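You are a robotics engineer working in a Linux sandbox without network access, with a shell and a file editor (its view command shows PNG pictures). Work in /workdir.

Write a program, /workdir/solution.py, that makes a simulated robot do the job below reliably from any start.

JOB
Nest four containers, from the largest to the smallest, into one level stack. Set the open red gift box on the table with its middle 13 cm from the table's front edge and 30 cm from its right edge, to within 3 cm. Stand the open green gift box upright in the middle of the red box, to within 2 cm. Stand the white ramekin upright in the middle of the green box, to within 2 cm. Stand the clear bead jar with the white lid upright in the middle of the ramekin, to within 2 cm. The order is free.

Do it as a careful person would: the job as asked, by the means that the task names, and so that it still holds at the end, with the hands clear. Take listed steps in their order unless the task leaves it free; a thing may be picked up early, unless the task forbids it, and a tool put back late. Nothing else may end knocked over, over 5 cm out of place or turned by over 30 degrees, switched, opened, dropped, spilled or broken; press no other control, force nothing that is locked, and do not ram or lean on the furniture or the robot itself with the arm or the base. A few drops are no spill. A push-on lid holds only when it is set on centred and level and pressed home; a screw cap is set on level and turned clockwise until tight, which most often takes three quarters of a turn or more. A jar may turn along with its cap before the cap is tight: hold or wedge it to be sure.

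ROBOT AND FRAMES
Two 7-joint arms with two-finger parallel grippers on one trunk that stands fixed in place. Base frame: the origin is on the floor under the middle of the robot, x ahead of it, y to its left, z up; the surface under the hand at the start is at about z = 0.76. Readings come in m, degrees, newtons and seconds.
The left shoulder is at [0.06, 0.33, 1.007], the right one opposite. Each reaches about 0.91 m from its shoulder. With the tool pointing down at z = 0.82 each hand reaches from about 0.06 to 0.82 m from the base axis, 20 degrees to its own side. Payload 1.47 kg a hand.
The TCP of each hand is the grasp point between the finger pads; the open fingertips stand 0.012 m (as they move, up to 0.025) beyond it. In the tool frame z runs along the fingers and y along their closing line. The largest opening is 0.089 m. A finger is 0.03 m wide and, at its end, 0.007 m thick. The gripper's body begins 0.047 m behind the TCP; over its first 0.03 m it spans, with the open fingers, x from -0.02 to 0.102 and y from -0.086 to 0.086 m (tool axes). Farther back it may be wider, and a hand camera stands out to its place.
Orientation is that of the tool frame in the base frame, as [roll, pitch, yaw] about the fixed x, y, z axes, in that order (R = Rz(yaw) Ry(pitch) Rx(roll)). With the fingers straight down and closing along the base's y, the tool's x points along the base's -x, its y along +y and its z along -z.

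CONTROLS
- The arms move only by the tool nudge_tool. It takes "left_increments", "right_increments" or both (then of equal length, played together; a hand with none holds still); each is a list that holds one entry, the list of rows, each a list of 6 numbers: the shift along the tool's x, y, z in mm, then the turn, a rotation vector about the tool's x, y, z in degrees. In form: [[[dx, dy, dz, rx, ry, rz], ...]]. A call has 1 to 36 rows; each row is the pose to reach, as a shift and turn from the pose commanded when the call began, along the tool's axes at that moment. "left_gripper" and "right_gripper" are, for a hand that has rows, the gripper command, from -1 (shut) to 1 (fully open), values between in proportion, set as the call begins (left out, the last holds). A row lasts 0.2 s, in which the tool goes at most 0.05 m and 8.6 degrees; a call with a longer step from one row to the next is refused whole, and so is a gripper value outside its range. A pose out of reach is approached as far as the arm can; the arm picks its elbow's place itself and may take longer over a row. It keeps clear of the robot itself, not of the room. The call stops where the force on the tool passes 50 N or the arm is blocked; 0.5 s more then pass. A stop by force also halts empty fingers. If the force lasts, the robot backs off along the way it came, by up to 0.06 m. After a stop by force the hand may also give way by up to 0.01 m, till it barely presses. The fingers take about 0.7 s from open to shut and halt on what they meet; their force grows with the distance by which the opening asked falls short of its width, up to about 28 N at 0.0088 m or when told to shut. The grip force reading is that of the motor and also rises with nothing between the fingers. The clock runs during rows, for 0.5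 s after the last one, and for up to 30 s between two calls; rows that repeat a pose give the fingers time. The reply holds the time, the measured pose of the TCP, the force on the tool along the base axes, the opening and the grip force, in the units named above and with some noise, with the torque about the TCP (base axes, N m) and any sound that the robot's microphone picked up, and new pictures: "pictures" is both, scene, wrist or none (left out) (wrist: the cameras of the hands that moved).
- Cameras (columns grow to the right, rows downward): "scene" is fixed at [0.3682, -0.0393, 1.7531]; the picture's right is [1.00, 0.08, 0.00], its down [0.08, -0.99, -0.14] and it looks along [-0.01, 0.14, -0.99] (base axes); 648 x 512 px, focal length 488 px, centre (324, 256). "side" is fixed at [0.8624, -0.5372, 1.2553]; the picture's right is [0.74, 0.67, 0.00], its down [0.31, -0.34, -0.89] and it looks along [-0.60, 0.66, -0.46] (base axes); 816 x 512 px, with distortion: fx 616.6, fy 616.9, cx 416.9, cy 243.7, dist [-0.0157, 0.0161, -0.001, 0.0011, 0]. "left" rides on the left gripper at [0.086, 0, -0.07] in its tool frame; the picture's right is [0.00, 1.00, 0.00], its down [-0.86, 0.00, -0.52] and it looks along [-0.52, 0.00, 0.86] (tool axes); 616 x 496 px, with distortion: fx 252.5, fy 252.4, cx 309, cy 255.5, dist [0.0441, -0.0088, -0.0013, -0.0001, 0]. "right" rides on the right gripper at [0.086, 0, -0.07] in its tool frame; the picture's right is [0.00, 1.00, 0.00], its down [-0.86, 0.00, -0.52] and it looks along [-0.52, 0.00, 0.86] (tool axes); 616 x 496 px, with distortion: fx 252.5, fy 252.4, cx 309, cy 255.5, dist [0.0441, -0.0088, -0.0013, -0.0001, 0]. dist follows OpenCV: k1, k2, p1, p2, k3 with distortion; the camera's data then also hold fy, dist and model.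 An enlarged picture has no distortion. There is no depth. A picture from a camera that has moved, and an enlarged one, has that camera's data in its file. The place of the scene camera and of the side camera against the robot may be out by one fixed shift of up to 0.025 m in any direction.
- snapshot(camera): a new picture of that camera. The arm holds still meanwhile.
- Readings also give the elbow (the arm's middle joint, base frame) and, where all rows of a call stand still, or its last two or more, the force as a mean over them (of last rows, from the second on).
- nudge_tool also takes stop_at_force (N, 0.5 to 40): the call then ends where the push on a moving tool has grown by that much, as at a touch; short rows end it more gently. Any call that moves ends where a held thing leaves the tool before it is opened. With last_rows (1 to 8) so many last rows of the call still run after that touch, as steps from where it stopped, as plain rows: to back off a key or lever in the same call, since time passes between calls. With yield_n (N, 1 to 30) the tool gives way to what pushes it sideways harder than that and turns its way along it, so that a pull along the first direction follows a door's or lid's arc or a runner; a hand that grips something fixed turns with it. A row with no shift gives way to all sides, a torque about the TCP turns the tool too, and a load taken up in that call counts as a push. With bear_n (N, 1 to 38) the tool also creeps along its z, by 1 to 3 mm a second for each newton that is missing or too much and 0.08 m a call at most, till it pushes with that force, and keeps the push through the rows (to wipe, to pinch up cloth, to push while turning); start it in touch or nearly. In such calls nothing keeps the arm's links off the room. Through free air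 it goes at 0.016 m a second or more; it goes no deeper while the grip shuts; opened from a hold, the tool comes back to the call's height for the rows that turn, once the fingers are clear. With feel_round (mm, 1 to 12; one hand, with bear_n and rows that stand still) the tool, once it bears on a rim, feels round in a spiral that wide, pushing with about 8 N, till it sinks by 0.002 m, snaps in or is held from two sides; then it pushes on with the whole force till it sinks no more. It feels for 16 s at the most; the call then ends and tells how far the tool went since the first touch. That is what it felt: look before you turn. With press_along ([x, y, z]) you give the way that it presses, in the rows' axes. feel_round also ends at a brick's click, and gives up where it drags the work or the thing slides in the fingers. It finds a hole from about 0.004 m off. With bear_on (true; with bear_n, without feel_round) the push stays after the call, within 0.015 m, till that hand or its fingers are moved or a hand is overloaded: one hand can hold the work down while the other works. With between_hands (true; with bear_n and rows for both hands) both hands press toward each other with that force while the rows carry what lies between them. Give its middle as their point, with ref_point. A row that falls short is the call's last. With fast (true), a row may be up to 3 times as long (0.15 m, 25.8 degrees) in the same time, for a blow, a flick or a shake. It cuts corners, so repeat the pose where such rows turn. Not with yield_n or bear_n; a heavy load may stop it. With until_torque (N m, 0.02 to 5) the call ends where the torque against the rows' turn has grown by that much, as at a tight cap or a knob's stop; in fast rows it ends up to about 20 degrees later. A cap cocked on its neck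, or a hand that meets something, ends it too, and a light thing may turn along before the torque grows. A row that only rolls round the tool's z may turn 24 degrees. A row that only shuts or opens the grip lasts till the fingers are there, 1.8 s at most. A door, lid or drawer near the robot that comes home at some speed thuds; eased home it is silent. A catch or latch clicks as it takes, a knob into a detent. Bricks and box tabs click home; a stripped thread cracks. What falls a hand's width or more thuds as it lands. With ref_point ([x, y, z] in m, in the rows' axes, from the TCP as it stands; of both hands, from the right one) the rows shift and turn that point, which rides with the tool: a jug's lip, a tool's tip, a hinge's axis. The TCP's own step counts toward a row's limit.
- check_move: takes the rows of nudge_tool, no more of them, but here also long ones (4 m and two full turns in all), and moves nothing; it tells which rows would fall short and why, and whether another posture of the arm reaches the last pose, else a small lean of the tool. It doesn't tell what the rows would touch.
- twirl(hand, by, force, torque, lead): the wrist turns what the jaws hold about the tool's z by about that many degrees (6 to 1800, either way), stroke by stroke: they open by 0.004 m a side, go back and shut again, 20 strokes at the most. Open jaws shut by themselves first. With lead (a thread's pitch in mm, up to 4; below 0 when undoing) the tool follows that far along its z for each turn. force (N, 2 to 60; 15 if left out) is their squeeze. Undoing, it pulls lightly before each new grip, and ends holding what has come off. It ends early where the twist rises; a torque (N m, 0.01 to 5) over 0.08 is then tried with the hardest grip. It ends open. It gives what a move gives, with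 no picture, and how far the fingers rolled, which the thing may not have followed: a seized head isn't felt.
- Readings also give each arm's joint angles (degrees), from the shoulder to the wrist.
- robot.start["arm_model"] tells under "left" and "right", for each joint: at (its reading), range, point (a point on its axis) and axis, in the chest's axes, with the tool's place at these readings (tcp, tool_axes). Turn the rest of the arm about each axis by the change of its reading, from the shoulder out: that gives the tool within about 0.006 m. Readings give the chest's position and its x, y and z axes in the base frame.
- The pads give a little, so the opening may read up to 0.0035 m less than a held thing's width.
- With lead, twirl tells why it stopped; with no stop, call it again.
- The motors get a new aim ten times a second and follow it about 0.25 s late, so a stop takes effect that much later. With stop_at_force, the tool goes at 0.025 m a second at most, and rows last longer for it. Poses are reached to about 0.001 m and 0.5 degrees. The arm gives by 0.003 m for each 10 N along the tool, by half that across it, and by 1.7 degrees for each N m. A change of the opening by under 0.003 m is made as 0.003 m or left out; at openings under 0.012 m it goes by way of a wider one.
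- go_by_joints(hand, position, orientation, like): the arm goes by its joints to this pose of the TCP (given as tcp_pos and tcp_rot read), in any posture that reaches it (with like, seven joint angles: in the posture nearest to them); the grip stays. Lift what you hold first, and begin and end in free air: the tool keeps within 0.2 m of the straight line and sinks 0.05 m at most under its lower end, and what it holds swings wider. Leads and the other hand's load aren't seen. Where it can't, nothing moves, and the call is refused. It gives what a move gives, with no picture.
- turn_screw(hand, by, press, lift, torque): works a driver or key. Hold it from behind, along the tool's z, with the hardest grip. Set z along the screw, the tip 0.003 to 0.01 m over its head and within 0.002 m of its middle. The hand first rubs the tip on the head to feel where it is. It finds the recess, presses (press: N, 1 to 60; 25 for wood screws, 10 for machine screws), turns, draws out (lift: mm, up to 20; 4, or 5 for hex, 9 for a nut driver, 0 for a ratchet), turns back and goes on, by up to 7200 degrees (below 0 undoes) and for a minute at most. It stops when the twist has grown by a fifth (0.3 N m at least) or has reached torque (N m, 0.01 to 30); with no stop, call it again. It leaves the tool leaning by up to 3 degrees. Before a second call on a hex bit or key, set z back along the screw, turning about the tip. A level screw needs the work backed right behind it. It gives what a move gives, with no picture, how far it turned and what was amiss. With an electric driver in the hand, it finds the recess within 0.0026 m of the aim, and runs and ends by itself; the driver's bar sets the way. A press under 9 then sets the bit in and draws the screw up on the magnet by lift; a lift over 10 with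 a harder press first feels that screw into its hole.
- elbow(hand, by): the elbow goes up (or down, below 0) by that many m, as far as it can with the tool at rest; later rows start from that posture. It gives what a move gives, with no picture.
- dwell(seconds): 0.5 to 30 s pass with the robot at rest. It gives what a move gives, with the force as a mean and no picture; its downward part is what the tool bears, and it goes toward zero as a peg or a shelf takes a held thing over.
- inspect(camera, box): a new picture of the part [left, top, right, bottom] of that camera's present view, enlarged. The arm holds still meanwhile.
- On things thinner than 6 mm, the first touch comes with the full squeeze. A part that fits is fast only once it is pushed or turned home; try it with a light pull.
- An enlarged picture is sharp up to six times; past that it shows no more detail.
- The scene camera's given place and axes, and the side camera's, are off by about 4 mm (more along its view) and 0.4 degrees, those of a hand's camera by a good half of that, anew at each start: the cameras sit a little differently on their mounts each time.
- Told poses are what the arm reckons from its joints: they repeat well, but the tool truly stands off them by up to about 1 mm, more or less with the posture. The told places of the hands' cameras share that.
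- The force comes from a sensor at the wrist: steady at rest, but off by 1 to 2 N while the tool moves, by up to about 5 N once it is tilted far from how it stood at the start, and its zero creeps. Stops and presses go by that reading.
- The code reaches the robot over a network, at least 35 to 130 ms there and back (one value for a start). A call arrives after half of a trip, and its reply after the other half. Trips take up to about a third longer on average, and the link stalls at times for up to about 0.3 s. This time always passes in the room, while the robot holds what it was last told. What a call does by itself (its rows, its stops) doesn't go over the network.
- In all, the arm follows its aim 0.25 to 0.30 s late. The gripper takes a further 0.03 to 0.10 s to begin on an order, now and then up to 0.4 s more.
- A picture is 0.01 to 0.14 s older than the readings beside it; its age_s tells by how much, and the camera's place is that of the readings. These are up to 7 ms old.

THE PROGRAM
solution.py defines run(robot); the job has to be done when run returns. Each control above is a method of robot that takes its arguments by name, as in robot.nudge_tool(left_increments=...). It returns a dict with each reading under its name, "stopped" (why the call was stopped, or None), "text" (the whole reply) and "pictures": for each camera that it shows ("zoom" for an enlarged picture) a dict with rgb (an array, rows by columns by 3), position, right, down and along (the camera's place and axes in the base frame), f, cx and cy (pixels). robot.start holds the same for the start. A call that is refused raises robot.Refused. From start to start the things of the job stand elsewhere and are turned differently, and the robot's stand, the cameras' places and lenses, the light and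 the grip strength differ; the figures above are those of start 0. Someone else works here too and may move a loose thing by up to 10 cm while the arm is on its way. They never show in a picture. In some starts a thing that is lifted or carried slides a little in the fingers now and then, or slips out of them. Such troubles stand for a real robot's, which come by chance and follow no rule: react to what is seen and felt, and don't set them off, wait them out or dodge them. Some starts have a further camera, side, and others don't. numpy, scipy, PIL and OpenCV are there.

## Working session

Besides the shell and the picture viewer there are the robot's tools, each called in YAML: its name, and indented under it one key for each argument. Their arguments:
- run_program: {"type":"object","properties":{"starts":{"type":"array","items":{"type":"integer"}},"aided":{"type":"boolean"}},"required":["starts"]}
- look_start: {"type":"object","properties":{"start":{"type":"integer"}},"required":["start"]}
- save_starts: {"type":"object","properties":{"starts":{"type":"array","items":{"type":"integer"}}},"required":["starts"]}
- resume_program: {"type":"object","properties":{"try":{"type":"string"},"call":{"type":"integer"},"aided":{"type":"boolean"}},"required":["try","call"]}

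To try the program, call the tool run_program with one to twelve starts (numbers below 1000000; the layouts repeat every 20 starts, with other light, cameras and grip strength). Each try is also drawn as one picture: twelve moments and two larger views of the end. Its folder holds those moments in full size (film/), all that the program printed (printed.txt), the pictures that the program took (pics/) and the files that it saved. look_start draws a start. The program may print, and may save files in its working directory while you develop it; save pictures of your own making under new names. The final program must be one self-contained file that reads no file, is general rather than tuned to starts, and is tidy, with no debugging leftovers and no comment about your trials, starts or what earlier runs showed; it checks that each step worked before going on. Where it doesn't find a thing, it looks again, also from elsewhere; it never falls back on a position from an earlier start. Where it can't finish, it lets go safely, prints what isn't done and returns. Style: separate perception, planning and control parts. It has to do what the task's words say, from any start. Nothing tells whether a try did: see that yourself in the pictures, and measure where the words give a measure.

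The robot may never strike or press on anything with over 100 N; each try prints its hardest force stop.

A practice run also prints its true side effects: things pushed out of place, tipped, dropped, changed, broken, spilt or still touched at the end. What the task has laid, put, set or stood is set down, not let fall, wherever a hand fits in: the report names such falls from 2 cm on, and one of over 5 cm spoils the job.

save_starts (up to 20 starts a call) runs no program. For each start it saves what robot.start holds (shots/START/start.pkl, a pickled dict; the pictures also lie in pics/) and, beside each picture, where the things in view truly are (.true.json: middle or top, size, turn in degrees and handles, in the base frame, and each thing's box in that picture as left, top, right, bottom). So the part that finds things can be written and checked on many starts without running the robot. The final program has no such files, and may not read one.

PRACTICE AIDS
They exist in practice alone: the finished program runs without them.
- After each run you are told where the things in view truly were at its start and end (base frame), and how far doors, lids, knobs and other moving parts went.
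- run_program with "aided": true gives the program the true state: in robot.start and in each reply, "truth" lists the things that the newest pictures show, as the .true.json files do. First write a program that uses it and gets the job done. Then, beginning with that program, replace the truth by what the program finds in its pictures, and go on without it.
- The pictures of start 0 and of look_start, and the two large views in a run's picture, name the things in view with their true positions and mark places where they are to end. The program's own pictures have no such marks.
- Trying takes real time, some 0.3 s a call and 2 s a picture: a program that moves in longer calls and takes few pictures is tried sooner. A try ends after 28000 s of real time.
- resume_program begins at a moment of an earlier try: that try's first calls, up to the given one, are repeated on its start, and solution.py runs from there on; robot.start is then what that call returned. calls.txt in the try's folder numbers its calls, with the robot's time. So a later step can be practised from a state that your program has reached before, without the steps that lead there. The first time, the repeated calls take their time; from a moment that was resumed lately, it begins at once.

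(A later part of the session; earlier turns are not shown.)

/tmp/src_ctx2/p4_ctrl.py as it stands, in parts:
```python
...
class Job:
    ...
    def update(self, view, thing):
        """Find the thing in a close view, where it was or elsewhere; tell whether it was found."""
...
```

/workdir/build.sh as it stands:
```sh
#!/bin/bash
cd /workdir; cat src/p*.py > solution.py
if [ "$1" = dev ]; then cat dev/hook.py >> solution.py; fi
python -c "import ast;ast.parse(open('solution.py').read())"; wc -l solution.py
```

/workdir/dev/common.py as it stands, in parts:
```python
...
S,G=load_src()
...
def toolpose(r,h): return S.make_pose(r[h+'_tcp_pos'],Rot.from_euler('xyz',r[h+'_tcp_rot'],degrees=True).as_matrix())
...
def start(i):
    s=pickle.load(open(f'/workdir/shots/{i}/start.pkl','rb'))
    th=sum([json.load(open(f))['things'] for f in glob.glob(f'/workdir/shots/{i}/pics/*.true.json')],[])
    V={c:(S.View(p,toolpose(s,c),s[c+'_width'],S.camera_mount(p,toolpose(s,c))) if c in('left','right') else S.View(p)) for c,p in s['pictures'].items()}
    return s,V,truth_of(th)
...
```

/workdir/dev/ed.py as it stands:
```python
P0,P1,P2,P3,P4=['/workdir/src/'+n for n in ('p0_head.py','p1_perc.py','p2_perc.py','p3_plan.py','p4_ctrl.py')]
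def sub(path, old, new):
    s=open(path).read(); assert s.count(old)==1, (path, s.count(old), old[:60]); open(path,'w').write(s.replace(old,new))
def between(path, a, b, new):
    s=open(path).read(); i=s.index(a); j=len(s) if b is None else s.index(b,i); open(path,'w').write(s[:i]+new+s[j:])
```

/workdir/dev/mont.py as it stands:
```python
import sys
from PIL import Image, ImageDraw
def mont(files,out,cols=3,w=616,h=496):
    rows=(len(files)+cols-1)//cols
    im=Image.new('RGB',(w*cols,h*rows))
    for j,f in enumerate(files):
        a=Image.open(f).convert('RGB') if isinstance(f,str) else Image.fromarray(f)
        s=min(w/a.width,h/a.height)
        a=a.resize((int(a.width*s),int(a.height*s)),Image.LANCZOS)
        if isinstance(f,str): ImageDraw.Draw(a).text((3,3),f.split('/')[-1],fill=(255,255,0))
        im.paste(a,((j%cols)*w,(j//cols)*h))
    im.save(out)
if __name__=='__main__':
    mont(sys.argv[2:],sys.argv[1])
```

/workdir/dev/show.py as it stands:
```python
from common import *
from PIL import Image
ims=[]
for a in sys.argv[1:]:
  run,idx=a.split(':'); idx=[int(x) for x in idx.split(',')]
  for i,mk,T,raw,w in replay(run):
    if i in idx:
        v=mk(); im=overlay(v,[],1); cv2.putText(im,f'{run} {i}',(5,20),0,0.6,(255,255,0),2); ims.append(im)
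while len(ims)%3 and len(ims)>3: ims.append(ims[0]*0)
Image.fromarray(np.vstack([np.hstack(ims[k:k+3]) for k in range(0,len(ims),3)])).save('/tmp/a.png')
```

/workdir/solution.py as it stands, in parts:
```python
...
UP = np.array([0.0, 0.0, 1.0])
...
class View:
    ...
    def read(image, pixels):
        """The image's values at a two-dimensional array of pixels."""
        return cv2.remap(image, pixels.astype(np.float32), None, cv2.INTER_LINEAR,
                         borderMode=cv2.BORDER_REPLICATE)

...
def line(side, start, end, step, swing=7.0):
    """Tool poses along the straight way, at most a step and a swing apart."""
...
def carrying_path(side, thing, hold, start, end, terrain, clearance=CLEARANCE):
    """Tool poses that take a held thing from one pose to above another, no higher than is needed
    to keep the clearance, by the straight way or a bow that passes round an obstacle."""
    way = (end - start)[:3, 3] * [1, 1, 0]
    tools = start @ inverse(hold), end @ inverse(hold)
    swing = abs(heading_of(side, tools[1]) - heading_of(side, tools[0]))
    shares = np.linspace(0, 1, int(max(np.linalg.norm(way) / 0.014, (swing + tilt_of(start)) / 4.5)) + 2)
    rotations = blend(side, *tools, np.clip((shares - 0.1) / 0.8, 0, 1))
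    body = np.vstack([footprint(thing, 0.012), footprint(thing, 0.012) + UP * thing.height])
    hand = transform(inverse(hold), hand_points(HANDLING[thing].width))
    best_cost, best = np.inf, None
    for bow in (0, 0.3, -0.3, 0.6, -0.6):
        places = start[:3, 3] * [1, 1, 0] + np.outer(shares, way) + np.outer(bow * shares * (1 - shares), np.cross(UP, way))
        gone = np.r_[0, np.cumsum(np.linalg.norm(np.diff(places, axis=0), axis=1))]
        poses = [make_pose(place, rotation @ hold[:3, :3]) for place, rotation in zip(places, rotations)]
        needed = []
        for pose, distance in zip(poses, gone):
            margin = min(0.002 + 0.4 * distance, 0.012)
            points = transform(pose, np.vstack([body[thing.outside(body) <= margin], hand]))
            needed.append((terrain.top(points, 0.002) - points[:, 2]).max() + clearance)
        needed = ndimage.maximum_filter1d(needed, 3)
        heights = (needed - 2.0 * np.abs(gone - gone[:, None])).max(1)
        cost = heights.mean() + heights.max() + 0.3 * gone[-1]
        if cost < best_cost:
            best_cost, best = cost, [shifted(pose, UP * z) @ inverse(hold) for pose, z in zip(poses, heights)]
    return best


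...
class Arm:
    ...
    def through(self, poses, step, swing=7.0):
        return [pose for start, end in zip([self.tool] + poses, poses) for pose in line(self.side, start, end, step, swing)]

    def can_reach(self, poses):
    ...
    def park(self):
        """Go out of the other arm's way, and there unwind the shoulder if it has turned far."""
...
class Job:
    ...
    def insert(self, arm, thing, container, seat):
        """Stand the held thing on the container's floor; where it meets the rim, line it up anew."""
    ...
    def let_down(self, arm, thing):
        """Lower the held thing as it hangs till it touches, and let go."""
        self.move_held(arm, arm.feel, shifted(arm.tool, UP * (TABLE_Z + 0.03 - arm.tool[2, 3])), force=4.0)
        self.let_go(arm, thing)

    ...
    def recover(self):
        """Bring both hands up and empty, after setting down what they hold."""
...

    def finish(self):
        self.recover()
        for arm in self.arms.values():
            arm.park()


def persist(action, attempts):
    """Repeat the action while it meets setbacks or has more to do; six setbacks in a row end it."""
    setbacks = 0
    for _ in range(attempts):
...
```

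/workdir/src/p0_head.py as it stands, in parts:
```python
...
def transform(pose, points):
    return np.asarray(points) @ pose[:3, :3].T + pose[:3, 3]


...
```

run_program:
  starts: [301,312,1014,20,7]

```text
start 301: the program ran to its end; ended at 215 s after 120 calls; force stops 0; side effects: none; picture: runs/022_start301/film.png
truly, at the start (base frame, m): gift box middle [0.406, 0.119, 0.781], turned -60.0 degrees; gift box middle [0.364, 0.324, 0.786], turned -90.0 degrees; gift box top [0.406, 0.119, 0.764], turned -60.0 degrees; ramekin middle [0.514, -0.304, 0.783], turned -28.0 degrees; green parcel top [0.364, 0.324, 0.764], turned -90.0 degrees; bead jar middle [0.607, 0.031, 0.8], turned -100.0 degrees; dish top [0.514, -0.304, 0.768], turned -28.0 degrees; bead jar lid middle [0.607, 0.031, 0.838], turned -100.0 degrees; steel tweezers middle [0.612, 0.182, 0.764], turned 177.0 degrees; tweezer leg middle [0.621, 0.187, 0.764], turned to -0.0 degrees (shut 0.0, open 5.0); gem picker pen middle [0.612, 0.24, 0.765], turned 83.0 degrees; embossing folder lid middle [0.639, -0.204, 0.798], turned to -0.0 degrees (shut 0.0, open 115.0); gold gem box lid middle [0.723, 0.125, 0.776], turned to -0.0 degrees (shut 0.0, open 150.0); press bed middle [0.64, -0.205, 0.791], slid to 0.0 (shut 0.0, open 0.21); gold gem box middle [0.725, 0.125, 0.768], turned -104.0 degrees; glue cap middle [0.715, 0.26, 0.77], turned -90.0 degrees
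truly, at the end (base frame, m): gift box middle [0.379, -0.1, 0.781], turned -90.0 degrees; gift box middle [0.375, -0.1, 0.79], turned -90.0 degrees; gift box top [0.379, -0.1, 0.764], turned -90.0 degrees; ramekin middle [0.374, -0.104, 0.791], turned -14.0 degrees; green parcel top [0.375, -0.1, 0.768], turned -90.0 degrees; bead jar middle [0.374, -0.104, 0.816], turned -85.0 degrees; dish top [0.374, -0.104, 0.776], turned -14.0 degrees; bead jar lid middle [0.374, -0.104, 0.854], turned -85.0 degrees
truly, parts that move: tweezer leg turns from 0 (shut) to 5 (open) degrees: -0 at the start, -0 to -0 on the way, -0 at the end; embossing folder lid turns from 0 (shut) to 115 (open) degrees: -0 at the start, -0 to -0 on the way, -0 at the end; gold gem box lid turns from 0 (shut) to 150 (open) degrees: -0 at the start, -0 to -0 on the way, -0 at the end; press bed slides from 0 (shut) to 210 (open) mm: 0 at the start, 0 to 0 on the way, 0 at the end; silver gem box lid turns from 0 (shut) to 150 (open) degrees: -0 at the start, -0 to -0 on the way, -0 at the end; press roller turns from 0 (shut) to 360 (open) degrees: 0 at the start, 0 to 0 on the way, 0 at the end; press crank turns from 0 (shut) to 360 (open) degrees: 0 at the start, 0 to 0 on the way, 0 at the end; star punch lever turns from 0 (shut) to 21 (open) degrees: -0 at the start, -0 to -0 on the way, -0 at the end
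Setback: the left hand did not get where it was sent.
All four containers are nested in their place.
time 215 cpu 20

start 312: the program ran to its end; ended at 183 s after 99 calls; force stops 0; side effects: none; picture: runs/022_start312/film.png
truly, at the start (base frame, m): gift box middle [0.369, 0.101, 0.781], turned 14.0 degrees; table front strip top [0.335, 0.5, 0.76], turned -90.0 degrees; gift box middle [0.385, 0.278, 0.786], turned -90.0 degrees; gift box top [0.369, 0.101, 0.764], turned 14.0 degrees; ramekin middle [0.295, -0.266, 0.783], turned 74.0 degrees; green parcel top [0.385, 0.278, 0.764], turned -90.0 degrees; bead jar middle [0.581, 0.08, 0.8], turned 180.0 degrees; dish top [0.295, -0.266, 0.768], turned 74.0 degrees; embossing folder lid middle [0.589, -0.204, 0.798], turned to -0.0 degrees (shut 0.0, open 115.0); press bed middle [0.59, -0.205, 0.791], slid to 0.0 (shut 0.0, open 0.21); bead jar lid middle [0.581, 0.08, 0.838], turned 180.0 degrees; press crank middle [0.715, -0.303, 0.884], turned to 0.0 degrees (shut 0.0, open 360.0); press roller middle [0.715, -0.205, 0.817], turned to 0.0 degrees (shut 0.0, open 360.0); steel tweezers middle [0.562, 0.182, 0.764], turned 177.0 degrees; tweezer leg middle [0.571, 0.187, 0.764], turned to -0.0 degrees (shut 0.0, open 5.0); gem picker pen middle [0.562, 0.24, 0.765], turned 83.0 degrees
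truly, at the end (base frame, m): gift box middle [0.331, -0.098, 0.781], turned 0.0 degrees; table front strip top [0.335, 0.5, 0.76], turned -90.0 degrees; gift box middle [0.328, -0.098, 0.79], turned -91.0 degrees; gift box top [0.331, -0.098, 0.764], turned 0.0 degrees; ramekin middle [0.328, -0.102, 0.791], turned 103.0 degrees; green parcel top [0.328, -0.098, 0.768], turned -91.0 degrees; bead jar middle [0.328, -0.102, 0.816], turned 179.0 degrees; dish top [0.328, -0.102, 0.776], turned 103.0 degrees; craft mat middle [0.642, 0.5, 0.761], turned -90.0 degrees; green card offcut middle [0.61, -0.345, 0.76], turned -19.0 degrees; craft glue bottle middle [0.671, 0.497, 0.774], turned -57.0 degrees; bead jar lid middle [0.328, -0.102, 0.854], turned 179.0 degrees; cream card sheet middle [0.68, -0.6, 0.821], its own corners [[0.601, -0.499, 0.82], [0.611, -0.709, 0.82], [0.759, -0.701, 0.82], [0.748, -0.491, 0.82]], 100% lying open; rainbow gift tag middle [0.656, 0.542, 0.763], turned -83.0 degrees; gem picker pen middle [0.562, 0.24, 0.765], turned 83.0 degrees; red gift tag middle [0.667, 0.415, 0.762], turned -88.0 degrees
truly, parts that move: embossing folder lid turns from 0 (shut) to 115 (open) degrees: -0 at the start, -0 to -0 on the way, -0 at the end; press bed slides from 0 (shut) to 210 (open) mm: 0 at the start, 0 to 0 on the way, 0 at the end; press crank turns from 0 (shut) to 360 (open) degrees: 0 at the start, 0 to 0 on the way, 0 at the end; press roller turns from 0 (shut) to 360 (open) degrees: 0 at the start, 0 to 0 on the way, 0 at the end; tweezer leg turns from 0 (shut) to 5 (open) degrees: -0 at the start, -0 to -0 on the way, -0 at the end; gold gem box lid turns from 0 (shut) to 150 (open) degrees: -0 at the start, -0 to -0 on the way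, -0 at the end; hole punch lever turns from 0 (shut) to 21 (open) degrees: -0 at the start, -0 to -0 on the way, -0 at the end; silver gem box lid turns from 0 (shut) to 150 (open) degrees: -0 at the start, -0 to -0 on the way, -0 at the end
All four containers are nested in their place.
time 183 cpu 17

start 1014: the program ran to its end; ended at 171 s after 101 calls; force stops 0; side effects: none; picture: runs/022_start1014/film.png
truly, at the start (base frame, m): gift box middle [0.406, 0.178, 0.781], turned 27.0 degrees; table front strip top [0.435, 0.55, 0.76], turned -90.0 degrees; gift box middle [0.397, 0.38, 0.786], turned -90.0 degrees; gift box top [0.406, 0.178, 0.764], turned 27.0 degrees; ramekin middle [0.482, -0.236, 0.783], turned 77.0 degrees; green parcel top [0.397, 0.38, 0.764], turned -90.0 degrees; bead jar middle [0.721, -0.013, 0.8], turned 138.0 degrees; dish top [0.482, -0.236, 0.768], turned 77.0 degrees; embossing folder lid middle [0.689, -0.154, 0.798], turned to -0.0 degrees (shut 0.0, open 115.0); press bed middle [0.69, -0.155, 0.791], slid to 0.0 (shut 0.0, open 0.21); bead jar lid middle [0.721, -0.013, 0.838], turned 138.0 degrees; steel tweezers middle [0.662, 0.232, 0.764], turned 177.0 degrees; tweezer leg middle [0.671, 0.237, 0.764], turned to -0.0 degrees (shut 0.0, open 5.0); gem picker pen middle [0.662, 0.29, 0.765], turned 83.0 degrees; green card offcut middle [0.71, -0.295, 0.76], turned -19.0 degrees; press crank middle [0.815, -0.253, 0.884], turned to 0.0 degrees (shut 0.0, open 360.0)
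truly, at the end (base frame, m): gift box middle [0.431, -0.05, 0.781], turned 0.0 degrees; table front strip top [0.435, 0.55, 0.76], turned -90.0 degrees; gift box middle [0.427, -0.05, 0.79], turned -90.0 degrees; gift box top [0.431, -0.05, 0.764], turned 0.0 degrees; ramekin middle [0.428, -0.053, 0.791], turned 91.0 degrees; green parcel top [0.427, -0.05, 0.768], turned -90.0 degrees; bead jar middle [0.428, -0.053, 0.816], turned 153.0 degrees; dish top [0.428, -0.053, 0.776], turned 91.0 degrees
truly, parts that move: embossing folder lid turns from 0 (shut) to 115 (open) degrees: -0 at the start, -0 to -0 on the way, -0 at the end; press bed slides from 0 (shut) to 210 (open) mm: 0 at the start, 0 to 0 on the way, 0 at the end; tweezer leg turns from 0 (shut) to 5 (open) degrees: -0 at the start, -0 to -0 on the way, -0 at the end; press crank turns from 0 (shut) to 360 (open) degrees: 0 at the start, 0 to 0 on the way, 0 at the end; gold gem box lid turns from 0 (shut) to 150 (open) degrees: -0 at the start, -0 to -0 on the way, -0 at the end; press roller turns from 0 (shut) to 360 (open) degrees: 0 at the start, 0 to 0 on the way, 0 at the end; star punch lever turns from 0 (shut) to 21 (open) degrees: -0 at the start, -0 to -0 on the way, -0 at the end; hole punch lever turns from 0 (shut) to 21 (open) degrees: -0 at the start, -0 to -0 on the way, -0 at the end
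Setback: the red box is no longer where it was.
All four containers are nested in their place.
time 171 cpu 18

start 20: the program ran to its end; ended at 154 s after 92 calls; force stops 0; side effects: none; picture: runs/022_start20/film.png
truly, at the start (base frame, m): gift box middle [0.38, 0.17, 0.781], turned -90.0 degrees; table front strip top [0.385, 0.55, 0.76], turned -90.0 degrees; gift box middle [0.367, 0.355, 0.786], turned -90.0 degrees; gift box top [0.38, 0.17, 0.764], turned -90.0 degrees; ramekin middle [0.444, -0.203, 0.783], turned -36.0 degrees; green parcel top [0.367, 0.355, 0.764], turned -90.0 degrees; bead jar middle [0.665, -0.022, 0.8], turned 143.0 degrees; dish top [0.444, -0.203, 0.768], turned -36.0 degrees; embossing folder lid middle [0.639, -0.154, 0.798], turned to -0.0 degrees (shut 0.0, open 115.0); press bed middle [0.64, -0.155, 0.791], slid to 0.0 (shut 0.0, open 0.21); bead jar lid middle [0.665, -0.022, 0.838], turned 143.0 degrees; green card offcut middle [0.66, -0.295, 0.76], turned -19.0 degrees; press crank middle [0.765, -0.253, 0.884], turned to 0.0 degrees (shut 0.0, open 360.0); steel tweezers middle [0.612, 0.233, 0.764], turned 177.0 degrees; press roller middle [0.765, -0.155, 0.817], turned to 0.0 degrees (shut 0.0, open 360.0); tweezer leg middle [0.621, 0.237, 0.764], turned to -0.0 degrees (shut 0.0, open 5.0)
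truly, at the end (base frame, m): gift box middle [0.381, -0.05, 0.781], turned -90.0 degrees; table front strip top [0.385, 0.55, 0.76], turned -90.0 degrees; gift box middle [0.377, -0.049, 0.79], turned -90.0 degrees; gift box top [0.381, -0.05, 0.764], turned -90.0 degrees; ramekin middle [0.376, -0.045, 0.791], turned -21.0 degrees; green parcel top [0.377, -0.049, 0.768], turned -90.0 degrees; bead jar middle [0.375, -0.045, 0.816], turned 159.0 degrees; dish top [0.376, -0.045, 0.776], turned -21.0 degrees; gem picker pen middle [0.612, 0.291, 0.765], turned 83.0 degrees
truly, parts that move: embossing folder lid turns from 0 (shut) to 115 (open) degrees: -0 at the start, -0 to -0 on the way, -0 at the end; press bed slides from 0 (shut) to 210 (open) mm: 0 at the start, 0 to 0 on the way, 0 at the end; press crank turns from 0 (shut) to 360 (open) degrees: 0 at the start, 0 to 0 on the way, 0 at the end; press roller turns from 0 (shut) to 360 (open) degrees: 0 at the start, 0 to 0 on the way, 0 at the end; tweezer leg turns from 0 (shut) to 5 (open) degrees: -0 at the start, -0 to -0 on the way, -0 at the end; gold gem box lid turns from 0 (shut) to 150 (open) degrees: -0 at the start, -0 to -0 on the way, -0 at the end; star punch lever turns from 0 (shut) to 21 (open) degrees: -0 at the start, -0 to -0 on the way, -0 at the end; hole punch lever turns from 0 (shut) to 21 (open) degrees: -0 at the start, -0 to -0 on the way, -0 at the end
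All four containers are nested in their place.
time 154 cpu 16

start 7: the program ran to its end; ended at 182 s after 100 calls; force stops 0; side effects: none; picture: runs/022_start7/film.png
truly, at the start (base frame, m): gift box middle [0.371, 0.063, 0.781], turned -178.0 degrees; table front strip top [0.385, 0.45, 0.76], turned -90.0 degrees; gift box middle [0.419, 0.238, 0.786], turned -90.0 degrees; gift box top [0.371, 0.063, 0.764], turned -178.0 degrees; ramekin middle [0.461, -0.339, 0.783], turned 169.0 degrees; green parcel top [0.419, 0.238, 0.764], turned -90.0 degrees; bead jar middle [0.523, 0.047, 0.8], turned 47.0 degrees; dish top [0.461, -0.339, 0.768], turned 169.0 degrees; bead jar lid middle [0.523, 0.047, 0.838], turned 47.0 degrees; steel tweezers middle [0.612, 0.132, 0.764], turned 177.0 degrees; tweezer leg middle [0.621, 0.137, 0.764], turned to -0.0 degrees (shut 0.0, open 5.0); gem picker pen middle [0.612, 0.19, 0.765], turned 83.0 degrees; gold gem box lid middle [0.723, 0.075, 0.776], turned to -0.0 degrees (shut 0.0, open 150.0); glue cap middle [0.715, 0.21, 0.77], turned -90.0 degrees; embossing folder lid middle [0.639, -0.254, 0.798], turned to -0.0 degrees (shut 0.0, open 115.0); gold gem box middle [0.725, 0.075, 0.768], turned -104.0 degrees
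truly, at the end (base frame, m): gift box middle [0.383, -0.148, 0.781], turned 180.0 degrees; table front strip top [0.385, 0.45, 0.76], turned -90.0 degrees; gift box middle [0.379, -0.148, 0.79], turned -90.0 degrees; gift box top [0.383, -0.148, 0.764], turned 180.0 degrees; ramekin middle [0.379, -0.152, 0.791], turned -178.0 degrees; green parcel top [0.379, -0.148, 0.768], turned -90.0 degrees; bead jar middle [0.379, -0.151, 0.816], turned 61.0 degrees; dish top [0.379, -0.152, 0.776], turned -178.0 degrees; bead jar lid middle [0.379, -0.151, 0.854], turned 61.0 degrees; green card offcut middle [0.66, -0.395, 0.76], turned -19.0 degrees
truly, parts that move: tweezer leg turns from 0 (shut) to 5 (open) degrees: -0 at the start, -0 to -0 on the way, -0 at the end; gold gem box lid turns from 0 (shut) to 150 (open) degrees: -0 at the start, -0 to -0 on the way, -0 at the end; embossing folder lid turns from 0 (shut) to 115 (open) degrees: -0 at the start, -0 to -0 on the way, -0 at the end; press bed slides from 0 (shut) to 210 (open) mm: 0 at the start, 0 to 0 on the way, 0 at the end; press roller turns from 0 (shut) to 360 (open) degrees: 0 at the start, 0 to 0 on the way, 0 at the end; press crank turns from 0 (shut) to 360 (open) degrees: 0 at the start, 0 to 0 on the way, 0 at the end; star punch lever turns from 0 (shut) to 21 (open) degrees: -0 at the start, -0 to -0 on the way, -0 at the end; silver gem box lid turns from 0 (shut) to 150 (open) degrees: -0 at the start, -0 to -0 on the way, -0 at the end
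All four containers are nested in their place.
time 182 cpu 18
```

```bash
cd /workdir && python dev/summ.py 022; grep -v '^      fit' runs/022_start301/debug.txt | cut -c1-200 | grep -B12 -A26 'SETBACK'
```

```text
022_start7 stops 4 t:gre0.75 | red:34 gre:38/38/38 ram:44/45/45 bea:68/68/69 | bead l c0.31 h0 l0
022_start20 stops 4  | red:34 gre:39/38/39 ram:44/44 bea:66/66/66 | bead r c0.26 h-30 l12
022_start301 stops 5 t:red0.75 t:ram0.71 s:bea0.72 t:bea0.72 | red:33 gre:38/38/39 ram:44/44/44 bea:67/67/67 | the left hand did not get where it was sent; bead l c0.26 h0 l0
022_start312 stops 4  | red:34 gre:40/39/39 ram:43/44 bea:68/68/68 | bead l c0.29 h0 l0
022_start1014 stops 4 t:gre0.76 | red:34 gre:38/38/39 ram:43/43 bea:61/61/61 | the red box is no longer where it was; bead r c0.42 h-15 l24
t66 left n1 g -> [0.4122, 0.3249, 0.9401] [179.9, -0.1, -90.0] w0.0157 F[0.6, -0.1, 0.0] j10 
t70 left n16 g -> [0.4123, 0.3249, 0.8605] [-179.7, 0.0, -90.0] w0.0157 F[0.4, -0.2, 0.2] j10 
picture 36 {'camera': 'left'}
   track green box: [0.3642, 0.3239, 0.7608] yaw 90.0 tilt 0.1 
t73 left n13 g -> [0.4127, 0.3238, 0.7998] [179.9, -0.1, -90.0] w0.0157 F[0.3, -0.1, 0.0] j11 
picture 38 {'camera': 'left'}
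   track green box: [0.3643, 0.3244, 0.7611] yaw 90.0 tilt 0.1 
t75 left n4 g-1.0 -> [0.4127, 0.3238, 0.7999] [179.9, -0.1, -90.0] w0.0029 F[-0.3, -0.5, 0.9] j11 
t76 left n3 g -> [0.4125, 0.3241, 0.8195] [179.9, -0.1, -90.0] w0.0029 F[0.2, -0.2, -0.8] j10 
picture 41 {'camera': 'left'}
   held_pose green box: [0.3637, 0.3242, 0.7813] yaw 89.9 tilt 0.3  hold [-0.2 48.7 38.3]
t80 left n17 g -> [0.4211, 0.1037, 0.8258] [-179.8, 0.0, -89.8] w0.0029 F[-0.6, 5.2, 12.4] j25 
SETBACK the left hand did not get where it was sent
t81 left n9 g -> [0.4211, 0.1029, 0.8257] [-179.7, -0.1, -89.8] w0.0029 F[-0.2, -0.2, 0.5] j25 stopped in row 2 (left hand): the force on the tool changed by as much as w
t83 left n4 g-0.77 -> [0.4212, 0.1032, 0.8256] [-179.7, -0.1, -89.8] w0.0099 F[0.1, 0.0, -0.3] j25 
t85 left n7 g -> [0.4204, 0.1036, 0.9799] [-179.7, -0.1, -89.8] w0.0099 F[0.2, -0.2, -0.8] j24 
t88 left n14 g1.0 -> [0.3931, 0.1025, 0.9795] [-179.9, 0.0, -180.0] w0.0887 F[0.2, 0.0, -0.2] j33 
picture 47 {'camera': 'left'}
   seek green box: [0.372, 0.1209, 0.7602] yaw 90.3 tilt 0.0 
t92 left n11 g1.0 -> [0.3368, 0.4798, 1.0516] [179.8, 0.3, -151.6] w0.0887 F[0.0, -0.5, -0.1] j10 
t95 right n11 g1.0 -> [0.3971, -0.1001, 0.9786] [-179.9, 0.1, -179.9] w0.0887 F[-0.1, 0.3, -0.3] j43 
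picture 50 {'camera': 'right'}
   seek red box: [0.3776, -0.1003, 0.7601] yaw -0.3 tilt 0.0 
t98 right n11 g1.0 -> [0.3368, -0.4796, 1.0504] [-179.9, 0.0, 151.7] w0.0887 F[-0.2, 0.2, 0.0] j18 
t101 left n11 g1.0 -> [0.3913, 0.1199, 0.9801] [-179.7, -0.5, 179.9] w0.0887 F[0.4, -0.1, -0.6] j34 
picture 53 {'camera': 'left'}
   seek green box: [0.3722, 0.121, 0.7602] yaw 90.2 tilt 0.0 
check every row is in reach
PLAN green box left cost 0.22 heading 90 lean 0 goal [0.3796, -0.0999, 0.76] yaw 0.1 tilt 0.0
t105 left n14 g-0.64 -> [0.4212, 0.1213, 0.981] [180.0, 0.2, -89.8] w0.0157 F[-0.2, -0.1, -0.2] j24 
t106 left n2 g -> [0.4205, 0.1217, 0.9399] [-179.8, 0.1, -89.8] w0.0157 F[-0.1, -0.4, -0.2] j24 
t109 left n16 g -> [0.421, 0.1207, 0.8609] [-179.8, 0.1, -89.8] w0.0157 F[0.6, -0.4, 0.0] j24 
picture 58 {'camera': 'left'}
   track green box: [0.372, 0.1204, 0.761] yaw 90.1 tilt 0.1 
t113 left n13 g -> [0.4202, 0.1203, 0.7998] [179.8, -0.5, -89.8] w0.0157 F[-0.1, -0.3, 0.2] j24 
picture 60 {'camera': 'left'}
   track green box: [0.3721, 0.1205, 0.7615] yaw 90.3 tilt 0.1 
t114 left n4 g-1.0 -> [0.4202, 0.1203, 0.7998] [179.8, -0.5, -89.8] w0.0029 F[-0.2, -0.4, 0.3] j24 
t116 left n3 g -> [0.4206, 0.1203, 0.8195] [179.9, -0.5, -89.8] w0.0029 F[0.1, 0.3, -0.6] j23 
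```

```bash
cd /workdir/dev && python - <<'EOF'
from common import *
L=pickle.load(open('/workdir/runs/022_start301/log.pkl','rb'))
st={}
for i,(n,kw,r) in enumerate(L):
    if n=='nudge_tool' and 40<=i<=43:
        T=toolpose(st,'left'); inc=np.array(kw['left_increments'][0]); pts=S.transform(T,inc[:,:3]/1000)
        print(i,pts.round(3).tolist()); print([l for l in r['text'].split('\n') if not l.startswith(('right','chest'))])
    if n in('nudge_tool','go_by_joints'): st.update({k:v for k,v in r.items() if k.startswith(('left_','right_'))})
EOF
python show.py 022_start301:41,47; ls ../runs/022_start301/film
```

```text
40 [[0.413, 0.324, 0.807], [0.413, 0.324, 0.813], [0.413, 0.324, 0.82]]
['time: 75.8', 'left_tcp_pos: [0.4125, 0.3241, 0.8195]', 'left_tcp_rot: [179.9, -0.1, -90.0]', 'left_wrist_force: [0.2, -0.2, -0.8]', 'left_wrist_torque: [0.04, -0.02, -0.01]', 'left_width: 0.0029', 'left_grip_force: 22.9', 'left_joint angles: [10.3, -6.7, -9.7, 152.0, -1.8, 34.8, -87.8]', 'left_elbow: [0.078, 0.336, 1.3038]', "left joints allow a turn about the tool's z of: [90.0, -260.0]"]
42 [[0.413, 0.324, 0.827], [0.413, 0.31, 0.827], [0.413, 0.297, 0.827], [0.413, 0.283, 0.827], [0.414, 0.269, 0.827], [0.414, 0.256, 0.819], [0.414, 0.242, 0.819], [0.415, 0.228, 0.819], [0.415, 0.214, 0.819], [0.415, 0.201, 0.819], [0.416, 0.187, 0.819], [0.416, 0.173, 0.818], [0.416, 0.16, 0.818], [0.417, 0.146, 0.818], [0.417, 0.132, 0.818], [0.417, 0.118, 0.818], [0.417, 0.105, 0.818]]
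['time: 80.3', 'left_tcp_pos: [0.4211, 0.1037, 0.8258]', 'left_tcp_rot: [-179.8, 0.0, -89.8]', 'left_wrist_force: [-0.6, 5.2, 12.4]', 'left_wrist_torque: [-0.05, -0.03, -0.08]', 'left_width: 0.0029', 'left_grip_force: 23.2', 'left_joint angles: [25.1, 5.0, 7.0, 137.1, -1.1, 37.8, -56.9]', 'left_elbow: [0.1272, 0.2909, 1.2942]', "left joints allow a turn about the tool's z of: [120.0, -230.0]"]
43 [[0.421, 0.104, 0.821], [0.421, 0.104, 0.816], [0.421, 0.104, 0.812], [0.421, 0.104, 0.807], [0.421, 0.104, 0.802], [0.421, 0.104, 0.797], [0.421, 0.104, 0.793], [0.421, 0.104, 0.788], [0.421, 0.104, 0.783]]
['time: 81.3', 'left_tcp_pos: [0.4211, 0.1029, 0.8257]', 'left_tcp_rot: [-179.7, -0.1, -89.8]', 'left_wrist_force: [-0.2, -0.2, 0.5]', 'left_wrist_torque: [-0.02, -0.03, -0.01]', 'left_width: 0.0029', 'left_grip_force: 23.0', 'left_joint angles: [25.1, 5.0, 7.1, 137.1, -1.2, 37.7, -56.8]', 'left_elbow: [0.1272, 0.2909, 1.2942]', "left joints allow a turn about the tool's z of: [120.0, -230.0]", "stopped in row 2 (left hand): the force on the tool changed by as much as was asked; the commanded pose now lies on the row's line, as far along as the tool got"]
00_0s.png
01_23s.png
02_37s.png
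03_56s.png
04_70s.png
05_88s.png
06_101s.png
07_124s.png
08_140s.png
09_168s.png
10_186s.png
11_215s.png
```

View /tmp/a.png

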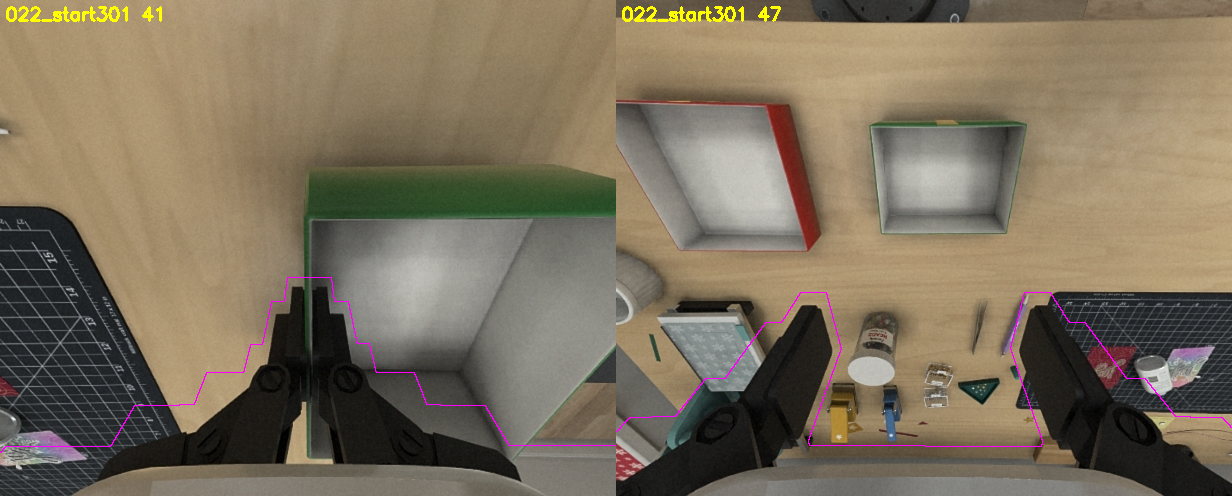

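```bash
cd /workdir && ./build.sh && python - <<'EOF'
import ast,re,collections
s=open('solution.py').read(); t=ast.parse(s)
names=collections.Counter(re.findall(r'[A-Za-z_]\w*',s))
defs=set()
for n in ast.walk(t):
    if isinstance(n,(ast.FunctionDef,ast.ClassDef)): defs.add(n.name)
    if isinstance(n,ast.Name) and isinstance(n.ctx,ast.Store): defs.add(n.id)
    if isinstance(n,ast.Attribute) and isinstance(n.ctx,ast.Store): defs.add(n.attr)
print('once:',[d for d in defs if names[d]==1])
for f in ast.walk(t):
    if isinstance(f,ast.FunctionDef):
        used={n.id for n in ast.walk(f) if isinstance(n,ast.Name) and isinstance(n.ctx,ast.Load)}
        st={n.id for n in ast.walk(f) if isinstance(n,ast.Name) and isinstance(n.ctx,ast.Store)}|{a.arg for a in f.args.args}
        u=st-used-{'_','self','cls'}
        if u: print(f.name,u)
print([(i+1,len(l)) for i,l in enumerate(s.split('\n')) if len(l)>120])
print(re.findall(r'.*(?:open\(|pickle|truth|debug|TODO|trial|earlier run|start \d).*',s))
print([l.strip() for l in s.split('\n') if 'print(' in l])
print([l.strip() for l in s.split('\n') if '#' in l and '---' not in l])
EOF
```

```text
1453 solution.py
once: []
edges {'eye'}
edges {'eye'}
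[(922, 124), (1036, 124)]
[]
['def footprint(thing, margin=0.0):', 'body = np.vstack([footprint(thing, 0.012), footprint(thing, 0.012) + UP * thing.height])', 'points = transform(spot, footprint(thing, margin))', 'below = transform(pose, footprint(thing, 0.004))', 'return other.outside(transform(inverse(other_pose) @ pose, footprint(thing))).min() < margin', 'underside = footprint(thing)', 'print(f"Setback: {setback}.")', 'print(f"Not in place: {left}." if left else "All four containers are nested in their place.")']
['# Geometry and shapes', 'lining = 0.0008          # from the outer face to where the rim turns from colour to white', 'darkest = -0.9           # log brightness of its white parts against the table top', "# One finger's outer edge, its tip, and the end and back of its pad: from, to, outward.", '# Perception', '# Planning', 'TRAVEL_Z = 0.98              # the empty hand moves about at this height', 'CLEARANCE = 0.02             # under a carried thing', 'ELBOW_ROOM = 0.004           # a nested thing stands this far off the middle, to make room for a finger', '# Control', 'GUARD_Z = 0.94               # below this height the hand comes down slowly, ready to stop at a touch', 'CLEAR_Z = 0.885              # above this height the fingers are out of the stack', 'PARKED = [15, -40, -31, 132, -20, 84, -159]      # joint angles that leave the shoulder room to turn both ways', 'self.mount = self.wood = None    # how its camera sits, and how the table top looks in it', 'self.failed = []         # tool poses at which a hand met something', 'self.handled = None      # the thing and the side, from a grip until the thing is seen again', '# Looking', '# Handling', '# The job']
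```

```bash
cd /workdir && sed -n '922p;1036p' solution.py && cat > /tmp/e.py <<'EOF'
import sys; sys.path.insert(0,'/workdir/dev')
from ed import *
sub(P3,'''        places = start[:3, 3] * [1, 1, 0] + np.outer(shares, way) + np.outer(bow * shares * (1 - shares), np.cross(UP, way))
''','''        aside = np.outer(bow * shares * (1 - shares), np.cross(UP, way))
        places = start[:3, 3] * [1, 1, 0] + np.outer(shares, way) + aside
''')
sub(P4,'''        return [pose for start, end in zip([self.tool] + poses, poses) for pose in line(self.side, start, end, step, swing)]
''','''        legs = zip([self.tool] + poses, poses)
        return [pose for start, end in legs for pose in line(self.side, start, end, step, swing)]
''')
sub(P4,'''    def finish(self):
        self.recover()
        for arm in self.arms.values():
            arm.park()
''','''    def finish(self):
        """Leave both hands empty and clear; what can't be put aside is let down where it hangs."""
        with contextlib.suppress(Setback):
            self.recover()
        for arm in self.arms.values():
            if arm.holding:
                self.let_down(arm, arm.holding)
            arm.park()
''')
EOF
python /tmp/e.py && ./build.sh && tail -32 solution.py && md5sum solution.py
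```

```text
        places = start[:3, 3] * [1, 1, 0] + np.outer(shares, way) + np.outer(bow * shares * (1 - shares), np.cross(UP, way))
        return [pose for start, end in zip([self.tool] + poses, poses) for pose in line(self.side, start, end, step, swing)]
1459 solution.py
    def finish(self):
        """Leave both hands empty and clear; what can't be put aside is let down where it hangs."""
        with contextlib.suppress(Setback):
            self.recover()
        for arm in self.arms.values():
            if arm.holding:
                self.let_down(arm, arm.holding)
            arm.park()


def persist(action, attempts):
    """Repeat the action while it meets setbacks or has more to do; six setbacks in a row end it."""
    setbacks = 0
    for _ in range(attempts):
        try:
            if not action():
                return
            setbacks = 0
        except Setback as setback:
            print(f"Setback: {setback}.")
            setbacks += 1
            if setbacks == 6:
                return


def run(robot):
    job = Job(robot)
    persist(job.survey, 3)
    persist(job.step, 30)
    persist(job.finish, 4)
    left = ", ".join(thing.name for thing in job.undone())
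    print(f"Not in place: {left}." if left else "All four containers are nested in their place.")
806ba5e281f4c1f4ffd299925db5590b  solution.py
```

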